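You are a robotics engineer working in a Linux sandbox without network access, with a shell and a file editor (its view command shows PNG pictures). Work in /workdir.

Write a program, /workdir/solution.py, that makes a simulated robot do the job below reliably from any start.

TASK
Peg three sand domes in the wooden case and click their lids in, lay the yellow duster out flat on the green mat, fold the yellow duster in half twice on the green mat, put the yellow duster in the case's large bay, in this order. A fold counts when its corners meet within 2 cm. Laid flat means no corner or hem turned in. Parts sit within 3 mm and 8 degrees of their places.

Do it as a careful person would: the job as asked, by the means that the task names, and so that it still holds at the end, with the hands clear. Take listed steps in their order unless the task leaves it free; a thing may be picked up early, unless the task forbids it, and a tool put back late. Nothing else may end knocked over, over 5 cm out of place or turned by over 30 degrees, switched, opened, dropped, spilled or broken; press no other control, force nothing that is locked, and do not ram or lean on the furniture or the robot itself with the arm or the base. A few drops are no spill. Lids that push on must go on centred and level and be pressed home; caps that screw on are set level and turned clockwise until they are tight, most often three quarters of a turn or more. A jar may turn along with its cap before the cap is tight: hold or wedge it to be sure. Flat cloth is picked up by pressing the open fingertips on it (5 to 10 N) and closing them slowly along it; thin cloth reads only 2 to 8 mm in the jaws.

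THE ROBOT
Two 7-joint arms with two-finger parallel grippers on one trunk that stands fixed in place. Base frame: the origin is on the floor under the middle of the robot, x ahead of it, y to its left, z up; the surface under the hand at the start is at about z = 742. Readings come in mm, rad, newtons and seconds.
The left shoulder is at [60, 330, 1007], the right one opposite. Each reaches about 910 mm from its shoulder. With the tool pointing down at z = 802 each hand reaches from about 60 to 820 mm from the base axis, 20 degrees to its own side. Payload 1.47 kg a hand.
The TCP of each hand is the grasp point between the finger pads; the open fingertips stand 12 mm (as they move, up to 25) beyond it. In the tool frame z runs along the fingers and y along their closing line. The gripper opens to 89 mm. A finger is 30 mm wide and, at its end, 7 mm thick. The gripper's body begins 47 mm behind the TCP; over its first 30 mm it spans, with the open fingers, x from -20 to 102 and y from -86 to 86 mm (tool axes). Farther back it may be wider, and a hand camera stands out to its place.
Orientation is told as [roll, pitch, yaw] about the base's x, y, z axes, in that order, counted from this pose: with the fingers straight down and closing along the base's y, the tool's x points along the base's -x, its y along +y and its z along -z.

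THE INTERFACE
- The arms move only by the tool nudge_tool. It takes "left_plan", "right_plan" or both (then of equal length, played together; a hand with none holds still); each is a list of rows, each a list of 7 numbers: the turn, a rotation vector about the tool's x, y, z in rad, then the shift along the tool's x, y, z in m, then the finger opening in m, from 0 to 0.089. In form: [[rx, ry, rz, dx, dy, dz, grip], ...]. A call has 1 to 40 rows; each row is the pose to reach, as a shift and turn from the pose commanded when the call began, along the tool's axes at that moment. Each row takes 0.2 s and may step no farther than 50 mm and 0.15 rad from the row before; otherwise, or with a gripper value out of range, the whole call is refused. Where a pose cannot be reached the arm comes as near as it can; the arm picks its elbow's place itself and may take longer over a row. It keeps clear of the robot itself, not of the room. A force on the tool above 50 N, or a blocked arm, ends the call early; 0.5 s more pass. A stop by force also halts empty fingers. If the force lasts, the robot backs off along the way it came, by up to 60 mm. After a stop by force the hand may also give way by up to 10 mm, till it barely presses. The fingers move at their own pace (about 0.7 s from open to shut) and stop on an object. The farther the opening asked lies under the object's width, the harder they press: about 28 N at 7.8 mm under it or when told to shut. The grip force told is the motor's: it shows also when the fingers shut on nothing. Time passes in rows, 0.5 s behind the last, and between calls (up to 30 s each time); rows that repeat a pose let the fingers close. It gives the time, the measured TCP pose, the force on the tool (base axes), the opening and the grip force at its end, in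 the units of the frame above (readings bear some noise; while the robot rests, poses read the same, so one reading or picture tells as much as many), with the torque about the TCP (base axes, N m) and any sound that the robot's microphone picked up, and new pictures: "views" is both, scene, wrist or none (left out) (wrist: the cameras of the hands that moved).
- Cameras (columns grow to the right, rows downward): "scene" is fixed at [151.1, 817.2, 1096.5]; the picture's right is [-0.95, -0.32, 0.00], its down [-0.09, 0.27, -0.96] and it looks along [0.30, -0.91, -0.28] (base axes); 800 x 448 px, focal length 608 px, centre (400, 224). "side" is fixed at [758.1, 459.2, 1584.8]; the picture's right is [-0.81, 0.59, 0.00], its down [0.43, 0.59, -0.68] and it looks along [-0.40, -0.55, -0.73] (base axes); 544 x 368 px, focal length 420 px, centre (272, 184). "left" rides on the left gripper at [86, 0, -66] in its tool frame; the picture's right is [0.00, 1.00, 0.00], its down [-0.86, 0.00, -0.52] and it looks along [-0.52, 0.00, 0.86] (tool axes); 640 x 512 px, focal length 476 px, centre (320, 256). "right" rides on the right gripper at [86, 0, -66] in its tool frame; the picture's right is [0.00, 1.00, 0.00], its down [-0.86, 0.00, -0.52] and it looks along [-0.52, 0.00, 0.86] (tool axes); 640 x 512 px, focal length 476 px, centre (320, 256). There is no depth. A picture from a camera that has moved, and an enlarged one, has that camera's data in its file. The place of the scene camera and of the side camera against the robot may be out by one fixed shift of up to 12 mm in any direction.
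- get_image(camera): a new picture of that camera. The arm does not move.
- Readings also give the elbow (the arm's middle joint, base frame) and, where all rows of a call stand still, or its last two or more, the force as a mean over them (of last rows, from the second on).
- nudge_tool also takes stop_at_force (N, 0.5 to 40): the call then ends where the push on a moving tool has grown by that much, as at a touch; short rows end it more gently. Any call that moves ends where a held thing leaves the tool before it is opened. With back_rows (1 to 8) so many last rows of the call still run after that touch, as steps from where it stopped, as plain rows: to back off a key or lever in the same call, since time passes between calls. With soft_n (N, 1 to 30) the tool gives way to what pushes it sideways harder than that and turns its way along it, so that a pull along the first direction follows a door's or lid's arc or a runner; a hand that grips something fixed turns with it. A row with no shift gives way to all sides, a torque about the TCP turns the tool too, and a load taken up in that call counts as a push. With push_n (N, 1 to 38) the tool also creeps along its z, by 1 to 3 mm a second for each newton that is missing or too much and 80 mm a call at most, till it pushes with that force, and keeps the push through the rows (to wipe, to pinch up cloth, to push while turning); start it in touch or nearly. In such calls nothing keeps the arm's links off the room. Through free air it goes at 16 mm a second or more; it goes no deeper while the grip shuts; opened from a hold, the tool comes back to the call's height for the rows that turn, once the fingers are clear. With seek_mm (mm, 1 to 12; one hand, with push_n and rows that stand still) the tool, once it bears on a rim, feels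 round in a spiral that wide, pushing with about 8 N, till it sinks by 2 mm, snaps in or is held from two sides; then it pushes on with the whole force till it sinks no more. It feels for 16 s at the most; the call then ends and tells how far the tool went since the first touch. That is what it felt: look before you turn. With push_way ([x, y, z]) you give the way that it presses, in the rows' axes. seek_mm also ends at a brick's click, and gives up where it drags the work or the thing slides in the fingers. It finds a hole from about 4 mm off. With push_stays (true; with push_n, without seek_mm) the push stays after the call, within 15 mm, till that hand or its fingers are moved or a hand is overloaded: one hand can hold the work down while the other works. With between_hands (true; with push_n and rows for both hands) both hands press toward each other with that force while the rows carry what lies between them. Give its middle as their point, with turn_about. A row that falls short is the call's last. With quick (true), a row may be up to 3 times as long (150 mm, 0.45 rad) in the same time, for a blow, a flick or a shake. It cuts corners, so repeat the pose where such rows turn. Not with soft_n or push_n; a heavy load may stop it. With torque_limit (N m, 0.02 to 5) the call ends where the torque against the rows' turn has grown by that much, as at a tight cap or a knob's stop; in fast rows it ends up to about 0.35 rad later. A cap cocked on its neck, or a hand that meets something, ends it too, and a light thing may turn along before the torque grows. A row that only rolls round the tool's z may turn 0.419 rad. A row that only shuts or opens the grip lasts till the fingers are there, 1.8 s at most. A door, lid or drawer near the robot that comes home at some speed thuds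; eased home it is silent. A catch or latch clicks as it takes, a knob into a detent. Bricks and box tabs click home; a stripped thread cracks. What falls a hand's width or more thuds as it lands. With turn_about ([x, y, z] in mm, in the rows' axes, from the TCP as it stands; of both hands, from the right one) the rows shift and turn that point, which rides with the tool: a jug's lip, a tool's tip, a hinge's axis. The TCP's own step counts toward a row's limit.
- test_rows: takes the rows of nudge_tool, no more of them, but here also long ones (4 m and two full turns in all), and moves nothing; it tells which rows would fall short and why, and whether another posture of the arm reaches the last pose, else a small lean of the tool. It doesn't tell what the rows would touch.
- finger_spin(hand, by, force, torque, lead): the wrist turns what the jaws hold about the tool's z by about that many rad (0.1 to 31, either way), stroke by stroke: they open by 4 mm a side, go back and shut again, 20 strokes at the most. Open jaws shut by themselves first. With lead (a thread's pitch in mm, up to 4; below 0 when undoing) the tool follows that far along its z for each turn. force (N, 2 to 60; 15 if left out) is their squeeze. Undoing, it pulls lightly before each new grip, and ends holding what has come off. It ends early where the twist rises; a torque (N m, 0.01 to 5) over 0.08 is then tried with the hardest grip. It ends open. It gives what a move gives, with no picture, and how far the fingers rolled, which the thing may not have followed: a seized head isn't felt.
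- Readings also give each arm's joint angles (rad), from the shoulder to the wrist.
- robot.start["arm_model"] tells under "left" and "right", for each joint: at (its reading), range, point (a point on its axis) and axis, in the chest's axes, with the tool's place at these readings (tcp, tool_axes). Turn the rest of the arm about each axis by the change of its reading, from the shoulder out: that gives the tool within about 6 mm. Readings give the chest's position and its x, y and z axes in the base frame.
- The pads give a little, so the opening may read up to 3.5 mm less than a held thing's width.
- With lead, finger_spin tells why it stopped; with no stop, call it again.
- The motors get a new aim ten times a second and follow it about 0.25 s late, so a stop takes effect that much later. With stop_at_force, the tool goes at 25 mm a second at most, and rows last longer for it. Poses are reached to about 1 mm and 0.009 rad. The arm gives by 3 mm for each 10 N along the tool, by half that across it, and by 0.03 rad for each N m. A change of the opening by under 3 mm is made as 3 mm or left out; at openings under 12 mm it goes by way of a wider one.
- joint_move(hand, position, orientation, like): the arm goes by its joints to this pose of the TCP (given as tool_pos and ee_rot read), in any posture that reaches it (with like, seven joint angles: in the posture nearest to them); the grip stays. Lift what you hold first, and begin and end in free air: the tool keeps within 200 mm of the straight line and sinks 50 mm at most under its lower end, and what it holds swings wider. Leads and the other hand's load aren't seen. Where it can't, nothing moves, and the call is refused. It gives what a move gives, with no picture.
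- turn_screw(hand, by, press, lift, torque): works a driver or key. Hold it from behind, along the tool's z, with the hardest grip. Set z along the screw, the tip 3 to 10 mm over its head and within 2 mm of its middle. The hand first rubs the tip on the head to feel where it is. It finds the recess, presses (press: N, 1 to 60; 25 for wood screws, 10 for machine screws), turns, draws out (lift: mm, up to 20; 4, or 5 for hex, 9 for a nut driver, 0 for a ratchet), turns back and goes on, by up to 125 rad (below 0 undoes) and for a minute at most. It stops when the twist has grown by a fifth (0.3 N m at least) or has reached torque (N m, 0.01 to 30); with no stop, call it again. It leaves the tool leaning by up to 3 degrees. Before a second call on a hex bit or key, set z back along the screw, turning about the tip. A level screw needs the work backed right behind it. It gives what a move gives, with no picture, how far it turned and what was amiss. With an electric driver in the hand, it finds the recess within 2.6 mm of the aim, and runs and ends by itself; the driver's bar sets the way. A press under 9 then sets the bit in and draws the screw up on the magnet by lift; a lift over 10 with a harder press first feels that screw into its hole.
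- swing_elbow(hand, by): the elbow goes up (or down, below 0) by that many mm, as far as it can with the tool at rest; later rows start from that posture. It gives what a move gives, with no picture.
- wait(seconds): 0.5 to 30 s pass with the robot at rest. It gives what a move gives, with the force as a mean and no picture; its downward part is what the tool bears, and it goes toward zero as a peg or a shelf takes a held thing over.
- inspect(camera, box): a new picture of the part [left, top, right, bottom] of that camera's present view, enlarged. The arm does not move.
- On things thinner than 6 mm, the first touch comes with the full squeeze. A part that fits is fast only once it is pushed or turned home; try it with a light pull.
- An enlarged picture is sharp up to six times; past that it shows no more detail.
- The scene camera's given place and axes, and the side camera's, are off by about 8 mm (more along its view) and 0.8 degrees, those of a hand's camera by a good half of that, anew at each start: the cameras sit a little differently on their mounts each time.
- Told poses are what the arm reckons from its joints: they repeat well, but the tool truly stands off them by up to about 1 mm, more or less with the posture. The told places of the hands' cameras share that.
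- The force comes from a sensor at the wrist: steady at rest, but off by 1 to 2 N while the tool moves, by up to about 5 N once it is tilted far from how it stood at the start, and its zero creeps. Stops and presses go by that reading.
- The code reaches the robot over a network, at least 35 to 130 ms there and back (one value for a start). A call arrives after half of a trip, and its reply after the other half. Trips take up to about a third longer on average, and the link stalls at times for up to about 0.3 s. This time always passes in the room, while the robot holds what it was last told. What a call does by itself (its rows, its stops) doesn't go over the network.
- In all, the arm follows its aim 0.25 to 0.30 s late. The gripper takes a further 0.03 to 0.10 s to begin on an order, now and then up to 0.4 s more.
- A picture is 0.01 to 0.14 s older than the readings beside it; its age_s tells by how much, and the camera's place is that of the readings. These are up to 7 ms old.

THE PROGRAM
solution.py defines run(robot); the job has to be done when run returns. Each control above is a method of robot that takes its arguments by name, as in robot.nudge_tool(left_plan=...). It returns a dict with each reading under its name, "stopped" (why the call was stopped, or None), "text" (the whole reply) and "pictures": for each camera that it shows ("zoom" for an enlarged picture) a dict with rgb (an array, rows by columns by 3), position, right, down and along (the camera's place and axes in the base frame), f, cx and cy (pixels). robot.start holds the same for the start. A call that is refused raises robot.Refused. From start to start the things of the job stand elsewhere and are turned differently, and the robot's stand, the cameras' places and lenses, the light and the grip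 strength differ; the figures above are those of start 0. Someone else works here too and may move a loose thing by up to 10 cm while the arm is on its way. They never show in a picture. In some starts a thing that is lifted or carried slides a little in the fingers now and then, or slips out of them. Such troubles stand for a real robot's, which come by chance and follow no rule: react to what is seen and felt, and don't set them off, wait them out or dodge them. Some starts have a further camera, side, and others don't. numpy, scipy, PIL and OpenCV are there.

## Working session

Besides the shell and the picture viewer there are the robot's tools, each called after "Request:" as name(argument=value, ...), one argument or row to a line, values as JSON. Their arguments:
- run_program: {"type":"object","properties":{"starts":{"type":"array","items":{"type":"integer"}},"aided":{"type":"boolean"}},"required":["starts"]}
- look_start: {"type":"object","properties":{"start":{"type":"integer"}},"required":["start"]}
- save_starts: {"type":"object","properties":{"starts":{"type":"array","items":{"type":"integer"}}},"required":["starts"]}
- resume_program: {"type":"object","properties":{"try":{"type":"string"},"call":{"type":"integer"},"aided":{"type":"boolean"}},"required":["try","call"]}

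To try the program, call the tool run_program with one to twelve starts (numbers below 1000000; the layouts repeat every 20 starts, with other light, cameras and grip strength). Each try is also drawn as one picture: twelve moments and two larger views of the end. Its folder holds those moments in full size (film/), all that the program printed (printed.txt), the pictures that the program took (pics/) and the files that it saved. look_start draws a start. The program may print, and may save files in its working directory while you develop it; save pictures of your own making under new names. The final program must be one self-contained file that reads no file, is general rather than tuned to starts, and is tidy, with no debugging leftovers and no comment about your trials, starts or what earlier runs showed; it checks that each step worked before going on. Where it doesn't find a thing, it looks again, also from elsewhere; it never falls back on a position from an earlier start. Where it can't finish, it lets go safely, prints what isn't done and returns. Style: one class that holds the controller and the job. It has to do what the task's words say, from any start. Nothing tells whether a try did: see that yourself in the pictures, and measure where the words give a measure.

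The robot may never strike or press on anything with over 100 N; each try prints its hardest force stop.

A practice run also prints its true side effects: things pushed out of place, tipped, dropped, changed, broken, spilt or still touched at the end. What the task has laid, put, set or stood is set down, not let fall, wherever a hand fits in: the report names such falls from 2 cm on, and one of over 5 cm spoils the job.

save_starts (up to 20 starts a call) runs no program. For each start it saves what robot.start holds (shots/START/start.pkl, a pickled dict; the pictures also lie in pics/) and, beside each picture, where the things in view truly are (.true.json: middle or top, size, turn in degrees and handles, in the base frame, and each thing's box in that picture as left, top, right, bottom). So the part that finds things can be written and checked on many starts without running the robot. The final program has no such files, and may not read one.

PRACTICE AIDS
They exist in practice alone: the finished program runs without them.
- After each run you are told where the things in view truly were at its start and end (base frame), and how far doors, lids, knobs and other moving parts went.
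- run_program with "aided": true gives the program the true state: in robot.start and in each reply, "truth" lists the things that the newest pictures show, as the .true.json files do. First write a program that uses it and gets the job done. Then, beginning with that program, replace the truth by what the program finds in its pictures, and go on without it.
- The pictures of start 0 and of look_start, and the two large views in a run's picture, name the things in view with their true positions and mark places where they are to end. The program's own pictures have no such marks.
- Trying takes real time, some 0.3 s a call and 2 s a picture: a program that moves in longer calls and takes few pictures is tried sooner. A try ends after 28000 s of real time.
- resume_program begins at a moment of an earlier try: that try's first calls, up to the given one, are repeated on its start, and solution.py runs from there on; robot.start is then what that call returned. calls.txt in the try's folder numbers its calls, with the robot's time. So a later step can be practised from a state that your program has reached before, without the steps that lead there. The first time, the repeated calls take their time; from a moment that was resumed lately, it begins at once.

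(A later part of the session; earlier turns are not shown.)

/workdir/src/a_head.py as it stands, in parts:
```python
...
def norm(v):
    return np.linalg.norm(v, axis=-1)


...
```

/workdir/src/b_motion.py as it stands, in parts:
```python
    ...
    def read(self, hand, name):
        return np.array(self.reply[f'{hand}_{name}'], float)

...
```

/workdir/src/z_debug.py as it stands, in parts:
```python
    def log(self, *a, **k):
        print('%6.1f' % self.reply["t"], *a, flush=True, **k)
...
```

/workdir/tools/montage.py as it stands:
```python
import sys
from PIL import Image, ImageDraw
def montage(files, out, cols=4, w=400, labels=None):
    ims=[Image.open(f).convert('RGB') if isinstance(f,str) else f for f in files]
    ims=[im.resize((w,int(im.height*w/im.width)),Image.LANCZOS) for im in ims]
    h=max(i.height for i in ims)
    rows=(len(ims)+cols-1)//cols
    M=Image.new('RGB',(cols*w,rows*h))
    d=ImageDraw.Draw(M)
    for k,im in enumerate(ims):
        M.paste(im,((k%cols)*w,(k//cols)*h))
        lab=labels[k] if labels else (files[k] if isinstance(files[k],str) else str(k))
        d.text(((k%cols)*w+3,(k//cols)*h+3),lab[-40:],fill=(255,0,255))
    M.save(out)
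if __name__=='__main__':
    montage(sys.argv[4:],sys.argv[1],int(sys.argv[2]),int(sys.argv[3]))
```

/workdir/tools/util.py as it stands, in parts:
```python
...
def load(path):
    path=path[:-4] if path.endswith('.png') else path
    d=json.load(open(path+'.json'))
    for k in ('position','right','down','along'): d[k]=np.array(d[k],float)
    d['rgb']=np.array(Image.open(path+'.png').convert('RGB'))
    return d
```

```bash
cd /workdir && grep -v "PIC\|cost" runs/028_start33/log.txt | cut -c1-260; ls runs/028_start33/*.png | xargs -n1 basename | tr '\n' ' '
```

```text
 125.8   TRUE corners [[688, -514, 743], [376, -509, 746], [376, -180, 748], [687, -178, 744]] open 1.0 top 751.0 dist [312, 329, 311, 336, 457, 454]
 125.8 SHAPE flat area 103636 ('sides', [313.0, 333.0, 312.0, 331.0], 'wavy', 4, 'blunt', [1.0, 2.0, 2.0, 5.0], 'skew', 8)
 125.8
    PLAN
 125.8   TRUE before [[688, -514, 1], [376, -509, 4], [376, -180, 6], [687, -178, 2]]
 129.0 aim left [ 374.6 -175.3] [ 373.6 -178.6]
 129.0 aim right [ 686.8 -177.6] [ 688.1 -176.9]
 132.4 press l [393.5, -209.4, 769.8] o[-3.15, 0.3, -0.0] F[-1.6, 1.3, 8.0] w44.4 ff1.3 | r [665.2, -204.8, 767.2] o[-3.15, 0.0, -0.0] F[-3.0, -0.2, 8.7] w44.1 ff1.5
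 135.7 shut l [393.5, -230.1, 770.7] o[-3.15, 0.3, -0.01] F[-0.6, 0.2, 3.7] w2.4 ff24.3 | r [664.6, -226.0, 768.6] o[-3.15, 0.0, 0.0] F[-0.8, 0.5, 4.2] w2.4 ff23.9
 136.8 lifted l [393.9, -228.8, 794.0] o[-3.15, 0.3, -0.01] F[-0.1, 0.0, 0.8] w2.4 ff23.6 | r [662.6, -226.3, 790.1] o[-3.15, 0.0, 0.0] F[-0.7, 0.1, 0.0] w2.4 ff23.9
 136.8   TRUE scooped [[690, -511, 1], [376, -508, 4], [380, -223, 11], [688, -219, 8]]
 136.8 behind {'left': -33, 'right': -45}
 141.8   TRUE leg [[649, -121, 7], [337, -106, 10], [340, -104, 279], [654, -95, 277]]
 145.0   TRUE leg [[648, -177, 2], [339, -189, 1], [341, -259, 234], [654, -253, 234]]
 148.8   TRUE leg [[648, -185, 8], [336, -193, 1], [341, -322, 78], [655, -312, 80]]
 151.9 corners [[341.0, -180.0], [653.0, -180.0]] [ 333.71662791 -194.90914723] [ 648.2893001  -182.04901752]
 151.9   TRUE look [[648, -185, 8], [336, -193, 1], [348, -275, 52], [655, -271, 59]]
 154.8 end l [351.7, -242.3, 778.1] o[-3.14, 0.4, 0.0] F[-0.1, 0.3, 1.6] w2.4 ff23.8 | r [621.6, -231.6, 776.3] o[-3.14, 0.15, 0.0] F[-0.3, 0.0, 0.0] w2.4 ff24.1
 154.8   TRUE end [[647, -182, 7], [332, -195, 1], [338, -248, 2], [649, -216, 5]]
 156.5   TRUE open [[648, -181, 6], [333, -195, 1], [340, -253, 3], [646, -205, 3]]
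 161.6   TRUE corners [[648, -181, 748], [333, -195, 743], [340, -253, 745], [645, -204, 745]] open 0.51 top 774.0 dist [315, 58, 308, 23, 316, 312]
 161.6 SHAPE fold1 area 52458 ('sides', [163.0, 319.0, 167.0, 317.0], 'wavy', 2, 'blunt', [3.0, 3.0, 3.0, 0.0], 'skew', 3)
 161.6 GAPS fold1 [[156, 27, 6], [-158, 13, 1], [-152, -45, 3], [154, 4, 3]] near [23.0, 58.0, 58.0, 23.0] max 316
 161.6
    PLAN
 161.6   TRUE before [[648, -181, 6], [333, -195, 1], [340, -253, 3], [645, -204, 3]]
 164.8 aim left [ 329.8 -197.4] [ 330.3 -196.2]
 164.8 aim right [ 337.7 -360.7] [ 337.8 -361.4]
 168.2 press l [344.9, -219.6, 768.2] o[-1.52, 0.07, -0.05] F[-1.8, 3.2, 7.7] w38.8 ff1.3 | r [349.6, -340.3, 769.9] o[-4.66, 0.05, 0.2] F[-3.4, -0.3, 11.5] w39.2 ff2.4
 169.3 STOPPED stopped in row 3 (right hand): the force on the tool passed its limit at 50 N (the readings are from after the stop); the commanded pose is now the measured one []
Traceback (most recent call last):
  File "solution.py", line 1908, in run
    job.test()
    ~~~~~~~~^^
  File "solution.py", line 1898, in test
    self.fold_test(self.show('flat'))
    ~~~~~~~~~~~~~~^^^^^^^^^^^^^^^^^^^
  File "solution.py", line 1881, in fold_test
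    self.fold(square, np.array([max(self.near_x + 60, self.mat[0] + 100), self.left_y - 110]), np.array([1.0, 0]), 2)
    ~~~~~~~~~^^^^^^^^^^^^^^^^^^^^^^^^^^^^^^^^^^^^^^^^^^^^^^^^^^^^^^^^^^^^^^^^^^^^^^^^^^^^^^^^^^^^^^^^^^^^^^^^^^^^^^^^
  File "solution.py", line 1767, in fold
    self.scoop(hem, plan.taking, layers, plan.onward)
    ~~~~~~~~~~^^^^^^^^^^^^^^^^^^^^^^^^^^^^^^^^^^^^^^^
  File "solution.py", line 1712, in scoop
    self.gather({h: pose(h) for h in hands}, dict.fromkeys(HANDS, opening), dict.fromkeys(HANDS, inward))
    ~~~~~~~~~~~^^^^^^^^^^^^^^^^^^^^^^^^^^^^^^^^^^^^^^^^^^^^^^^^^^^^^^^^^^^^^^^^^^^^^^^^^^^^^^^^^^^^^^^^^^
  File "solution.py", line 1292, in gather
    self.play({h: [(self.place[h] + drifts[h] * (openings[h] - w) / 2, None, w)
    ~~~~~~~~~^^^^^^^^^^^^^^^^^^^^^^^^^^^^^^^^^^^^^^^^^^^^^^^^^^^^^^^^^^^^^^^^^^
  File "solution.py", line 366, in play
    raise Trouble(self.reply['stopped'])
<run_path>.Trouble: stopped in row 3 (right hand): the force on the tool passed its limit at 50 N (the readings are from after the stop); the commanded pose is now the measured one

film.png p01_flat_right.png p02_aim_left.png p03_aim_right.png p04_scooped_left.png p05_scooped_right.png p06_lifted_left.png p07_lifted_right.png p08_leg.png p09_leg.png p10_leg.png p11_corner_left.png p12_corner_right.png p13_open_left.png p14_open_right.png p15_fold1_right.png p16_aim_left.png p17_aim_right.png 
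```

```bash
cd /workdir/runs/028_start33 && python3 ../../tools/montage.py ../../tmp/m.png 4 480 p04*.png p05*.png p08*.png p09*.png p10*.png p11*.png p12*.png p13*.png p14*.png p15*.png p16*.png p17*.png; tail -n 3 track.txt | cut -c1-1200
```

```text
{"stopped": null, "text": ["left joints allow a turn about the tool's z of: [6.283, -0.873]", "right joints allow a turn about the tool's z of: [2.094, -5.236]"], "t": 166.8, "left_tool_pos": [343.9, -219.6, 771.0], "left_ee_rot": [0.07, -0.05, -1.522], "left_wrist_force": [-0.3, -0.1, 0.7], "left_wrist_torque": [0.01, -0.03, 0.0], "left_width": 38.5, "left_finger_force": 0.0, "left_joint angles": [0.962, 0.7, 0.171, 1.66, -0.229, 0.724, 2.875], "left_elbow": [184.1, 138.0, 1198.1], "right_tool_pos": [349.0, -341.2, 773.4], "right_ee_rot": [-0.068, -0.199, 1.628], "right_wrist_force": [-0.7, 0.2, 0.1], "right_wrist_torque": [-0.04, -0.09, -0.02], "right_width": 38.5, "right_finger_force": 0.0, "right_joint angles": [0.005, -0.155, -0.103, 2.896, 0.499, 0.407, 0.963], "right_elbow": [66.0, -335.0, 1305.0], "left joints allow a turn about the tool's z of": [6.283, -0.873], "right joints allow a turn about the tool's z of": [2.094, -5.236], "chest position": [0.2, 0.0, 1007.0], "chest axes": [[1.0, 0.0, -0.0001], [0.0, 1.0, 0.0001], [0.0001, -0.0001, 1.0]]}
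{"stopped": null, "text": ["left joints allow a turn about the tool's z of: [6.283, -0.873]", "right joints allow a turn about the tool's z of: [2.094, -5.236]"], "t": 168.2, "left_tool_pos": [344.9, -219.6, 768.2], "left_ee_rot": [0.064, -0.049, -1.524], "left_wrist_force": [-1.8, 3.2, 7.7], "left_mean force": [-1.42, 2.35, 5.56], "left_wrist_torque": [0.15, 0.2, -0.04], "left_width": 38.8, "left_finger_force": 1.3, "left_joint angles": [0.958, 0.712, 0.171, 1.651, -0.225, 0.728, 2.869], "left_elbow": [185.0, 135.9, 1194.9], "right_tool_pos": [349.6, -340.3, 769.9], "right_ee_rot": [-0.063, -0.194, 1.625], "right_wrist_force": [-3.4, -0.3, 11.5], "right_mean force": [-2.61, -0.43, 7.79], "right_wrist_torque": [-0.16, 0.26, -0.05], "right_width": 39.2, "right_finger_force": 2.4, "right_joint angles": [0.012, -0.134, -0.099, 2.89, 0.506, 0.394, 0.967], "right_elbow": [73.1, -334.9, 1303.8], "left joints allow a turn about the tool's z of": [6.283, -0.873], "right joints allow a turn about the tool's z of": [2.094, -5.236], "chest position": [-0.2, 0.3, 1007.0], "chest axes": [[1.0, 0.0, 0.0003], [0.0, 1.0, -0.0002], [-0.0003, 0.0002, 1.0]]}
{"stopped": "stopped in row 3 (right hand): the force on the tool passed its limit at 50 N (the readings are from after the stop); the commanded pose is now the measured one", "text": ["left joints allow a turn about the tool's z of: [6.283, -0.873]", "right joints allow a turn about the tool's z of: [2.094, -5.236]", "stops so far: 1, the hardest at 50 N", "stopped in row 3 (right hand): the force on the tool passed its limit at 50 N (the readings are from after the stop); the commanded pose is now the measured one"], "t": 169.3, "left_tool_pos": [343.9, -220.8, 769.1], "left_ee_rot": [0.065, -0.051, -1.529], "left_wrist_force": [-0.4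, 0.1, 1.0], "left_wrist_torque": [-0.01, -0.03, 0.0], "left_width": 12.2, "left_finger_force": 1.2, "left_joint angles": [0.96, 0.71, 0.171, 1.651, -0.223, 0.726, 2.864], "left_elbow": [185.0, 135.9, 1194.9], "right_tool_pos": [351.6, -340.9, 771.2], "right_ee_rot": [-0.058, -0.194, 1.621], "right_wrist_force": [-0.1, 0.2, 2.6], "right_wrist_torque": [0.0, -0.11, 0.0], "right_width": 12.2, "right_finger_force": 0.6, "right_joint angles": [0.005, -0.134, -0.099, 2.883, 0.49, 0.405, 0.981], "right_elbow": [73.1, -334.9, 1303.8], "left joints allow a tu
```

View /workdir/tmp/m.png

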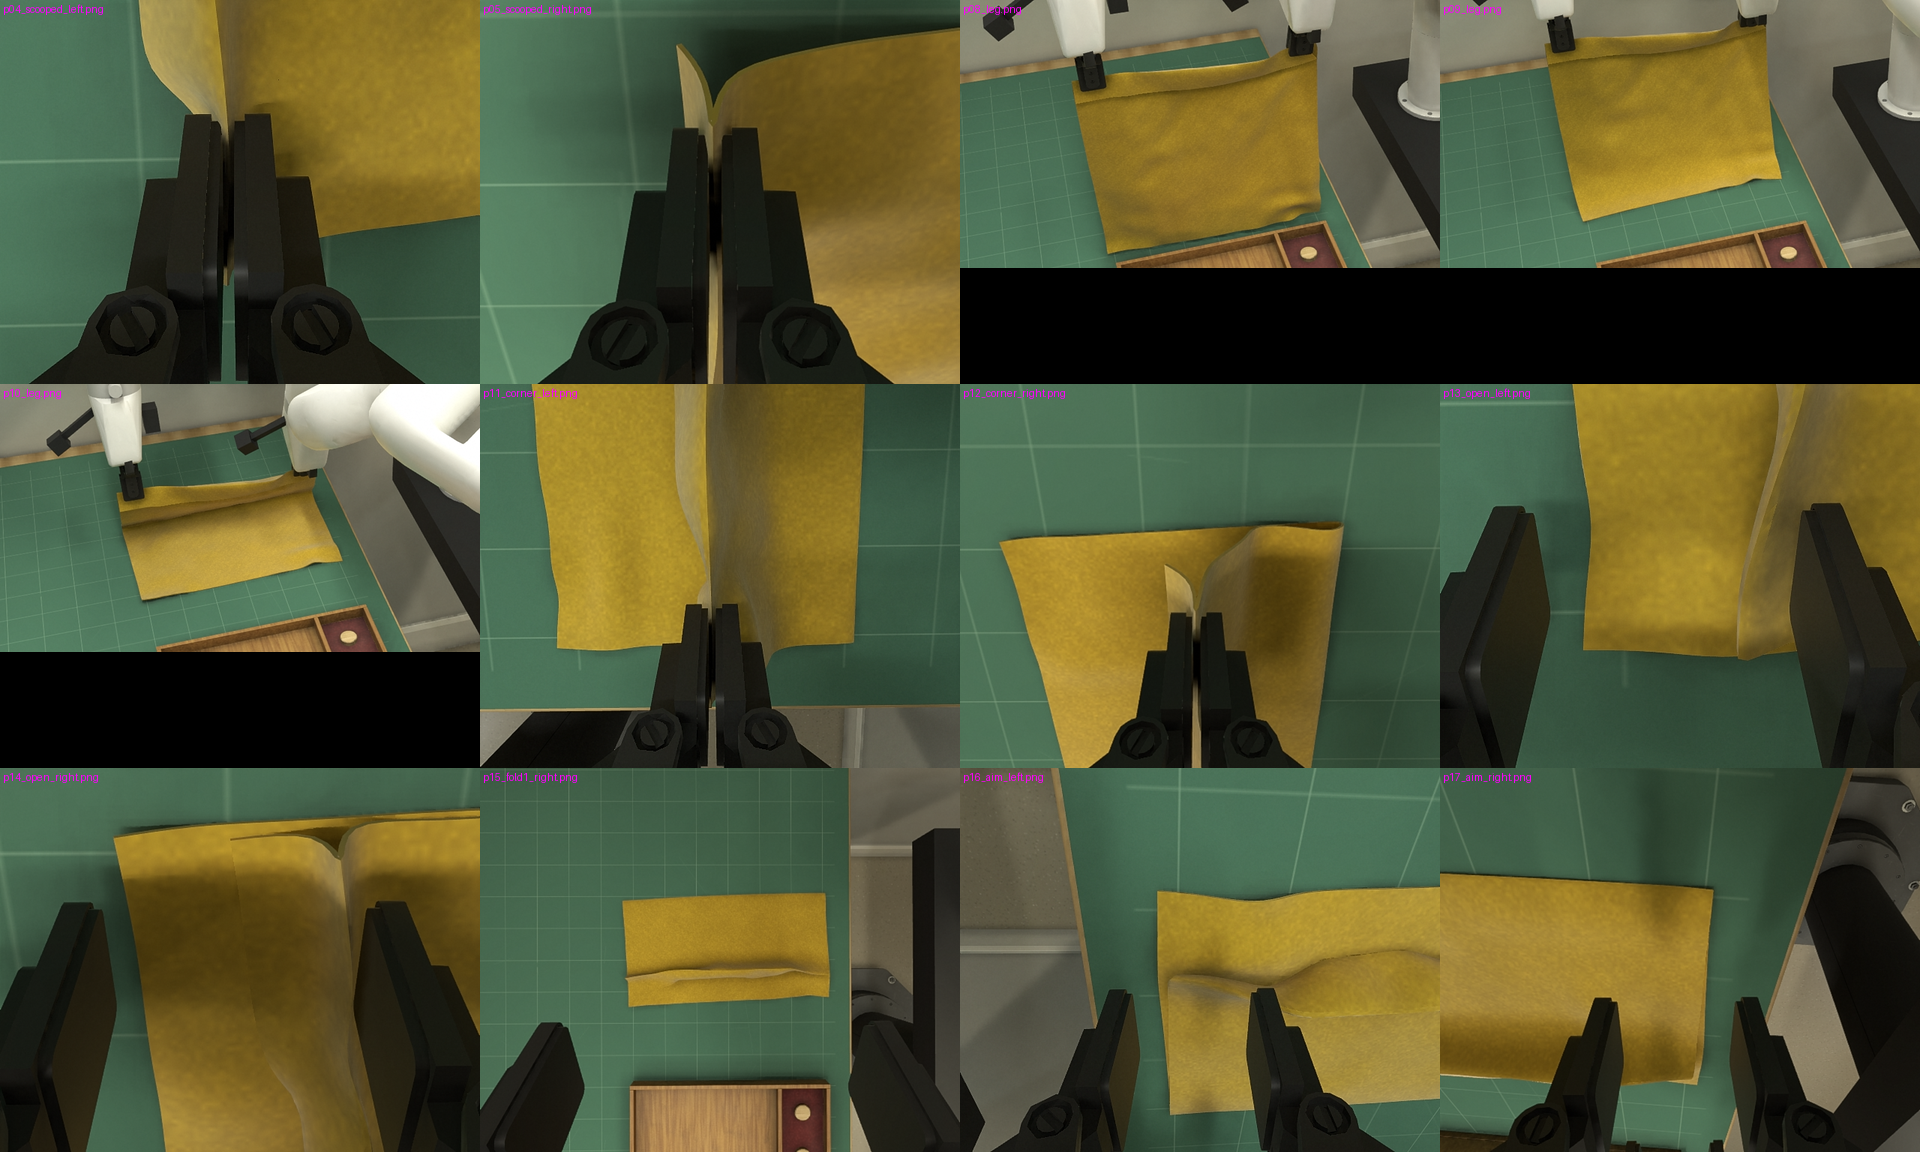

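```bash
cd /workdir && python3 - <<'E'
import pickle,numpy as np,re,glob,ast
s=pickle.load(open('shots/13/start.pkl','rb')); print(np.round(s['arm_model']['right']['range'],2).tolist())
for f in sorted(glob.glob('runs/021_*/log.txt')):
    L=open(f).read().split('\n'); ridge=re.search(r"'ridge': '(\w+)'",L[0]).group(1)
    do=None; laid=None
    for l in L:
        if ' FLAT' in l: break
        if ' DO ' in l: do=l.split()[-1]; laid=None
        if ' hem [' in l: hem=l.split()[-2:]
        if ' laid l ' in l: laid=[np.array(ast.literal_eval(x)) for x in re.findall(r'[lr] (\[[^\]]*\]) o',l)]; att=re.findall(r' o(\[[^\]]*\])',l)
        if 'TRUE corners' in l and laid and do.startswith('hem'):
            c=np.array(ast.literal_eval(re.search(r'corners (\[\[.*?\]\])',l).group(1)))
            out=[]
            for p in laid:
                k=np.linalg.norm(c[:,:2]-p[:2],axis=1).argmin(); out.append(k)
            d=1 if do=='hem+1' else -1
            print(f[9:16],ridge,do,'real',hem,'corner-hand (onward,out,z):',[[round((c[k,0]-p[0])*d),round((c[k,1]-p[1])*sg),int(c[k,2]-742)] for k,p,sg in zip(out,laid,(1,-1))],'len',round(np.linalg.norm(c[out[0]]-c[out[1]])))
            laid=None
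E
ls runs/028_start33/film; tail -n 5 runs/028_start33/calls.txt
```

```text
[[-3.05, 3.05], [-2.02, 2.06], [-3.05, 3.05], [-0.05, 3.16], [-3.05, 3.05], [-1.66, 3.11], [-3.05, 3.05]]
start20 across hem+1 real ['0.2', '0.0'] corner-hand (onward,out,z): [[22, 16, 7], [37, 38, 9]] len 308
start20 across hem-1 real ['1.0', '1.0'] corner-hand (onward,out,z): [[18, 40, 3], [17, 47, 9]] len 326
start21 along hem+1 real ['1.0', '0.0'] corner-hand (onward,out,z): [[8, 21, 1], [48, 19, 2]] len 290
start21 along hem-1 real ['1.0', '1.0'] corner-hand (onward,out,z): [[-11, 12, 1], [46, 14, 1]] len 325
start22 diag hem+1 real ['1.0', '0.3'] corner-hand (onward,out,z): [[16, 1, 14], [-35, 29, 1]] len 288
start22 diag hem-1 real ['0.8', '1.0'] corner-hand (onward,out,z): [[39, 36, 1], [34, 46, 2]] len 332
start22 diag hem+1 real ['0.9', '0.7'] corner-hand (onward,out,z): [[26, 28, 1], [49, 38, 4]] len 318
start22 diag hem-1 real ['1.0', '1.0'] corner-hand (onward,out,z): [[34, 26, 1], [30, 42, 2]] len 329
start22 diag hem+1 real ['1.0', '0.5'] corner-hand (onward,out,z): [[30, 26, 1], [63, 25, 7]] len 310
start23 across hem+1 real ['0.7', '0.9'] corner-hand (onward,out,z): [[23, 50, 5], [17, 43, 6]] len 333
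start25 diag hem+1 real ['0.9', '1.0'] corner-hand (onward,out,z): [[47, -30, 18], [-58, 4, 1]] len 232
start25 diag hem-1 real ['0.9', '0.1'] corner-hand (onward,out,z): [[24, -22, 19], [32, 39, 4]] len 228
start25 diag hem+1 real ['1.0', '0.3'] corner-hand (onward,out,z): [[35, -30, 3], [-51, 40, 1]] len 253
start25 diag hem-1 real ['1.0', '1.0'] corner-hand (onward,out,z): [[21, -17, 23], [35, 38, 4]] len 238
start25 diag hem+1 real ['1.0', '0.3'] corner-hand (onward,out,z): [[24, 28, 26], [60, 23, 7]] len 266
start25 diag hem-1 real ['0.0', '0.7'] corner-hand (onward,out,z): [[40, -14, 16], [11, 38, 23]] len 285
start26 across hem+1 real ['1.0', '0.0'] corner-hand (onward,out,z): [[36, 19, 1], [17, 44, 2]] len 295
start26 across hem-1 real ['0.9', '1.0'] corner-hand (onward,out,z): [[-6, 1, 1], [21, 42, 1]] len 281
start26 across hem+1 real ['0.9', '0.9'] corner-hand (onward,out,z): [[31, 30, 1], [13, 46, 2]] len 317
start26 across hem-1 real ['0.6', '1.0'] corner-hand (onward,out,z): [[16, 153, 26], [97, -83, 1]] len 317
start26 across hem+1 real ['0.9', '0.9'] corner-hand (onward,out,z): [[20, 31, 3], [17, 48, 3]] len 324
start30 along hem+1 real ['0.0', '0.4'] corner-hand (onward,out,z): [[72, 48, 9], [18, 0, 5]] len 293
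start30 along hem-1 real ['0.0', '0.6'] corner-hand (onward,out,z): [[10, 26, 1], [39, 16, 6]] len 302
start30 along hem+1 real ['0.0', '1.0'] corner-hand (onward,out,z): [[41, 11, 6], [35, 32, 1]] len 319
start30 along hem-1 real ['0.0', '0.9'] corner-hand (onward,out,z): [[23, 5, 1], [-11, 10, 1]] len 301
start30 along hem+1 real ['0.0', '1.0'] corner-hand (onward,out,z): [[44, 8, 6], [26, 26, 1]] len 316
start30 along hem-1 real ['0.0', '1.0'] corner-hand (onward,out,z): [[6, 19, 5], [7, 18, 1]] len 295
start34 diag hem-1 real ['1.0', '0.0'] corner-hand (onward,out,z): [[47, 30, 5], [27, 34, 1]] len 304
start35 across hem+1 real ['1.0', '0.9'] corner-hand (onward,out,z): [[16, 45, 1], [15, 46, 1]] len 327
start35 across hem-1 real ['1.0', '0.9'] corner-hand (onward,out,z): [[37, 6, 1], [16, 49, 2]] len 293
start35 across hem+1 real ['0.4', '0.1'] corner-hand (onward,out,z): [[52, 37, 2], [-32, 16, 1]] len 306
start35 across hem-1 real ['0.3', '1.0'] corner-hand (onward,out,z): [[30, 18, 1], [28, 38, 3]] len 302
start37 diag hem+1 real ['1.0', '0.5'] corner-hand (onward,out,z): [[36, 10, 1], [34, 34, 4]] len 289
start37 diag hem-1 real ['0.8', '1.0'] corner-hand (onward,out,z): [[-32, 16, 2], [35, 23, 1]] len 286
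start37 diag hem-1 real ['0.9', '0.7'] corner-hand (onward,out,z): [[22, 29, 1], [28, 12, 1]] len 290
start38 across hem+1 real ['0.6', '0.0'] corner-hand (onward,out,z): [[38, 27, 14], [12, 2, 1]] len 275
start38 across hem+1 real ['0.7', '0.0'] corner-hand (onward,out,z): [[17, -13, 1], [3, 3, 1]] len 229
start38 across hem+1 real ['0.3', '0.4'] corner-hand (onward,out,z): [[34, 16, 1], [14, -2, 6]] len 233
start38 across hem+1 real ['0.0', '0.0'] corner-hand (onward,out,z): [[28, 17, 9], [5, 22, 10]] len 290
00_121s.png
01_129s.png
02_129s.png
03_137s.png
04_137s.png
05_142s.png
06_142s.png
07_152s.png
08_152s.png
09_162s.png
10_162s.png
11_169s.png
107 164.9 s get_image
108 165.3 s get_image
109 166.8 s nudge_tool
110 168.2 s nudge_tool
111 169.3 s nudge_tool
```

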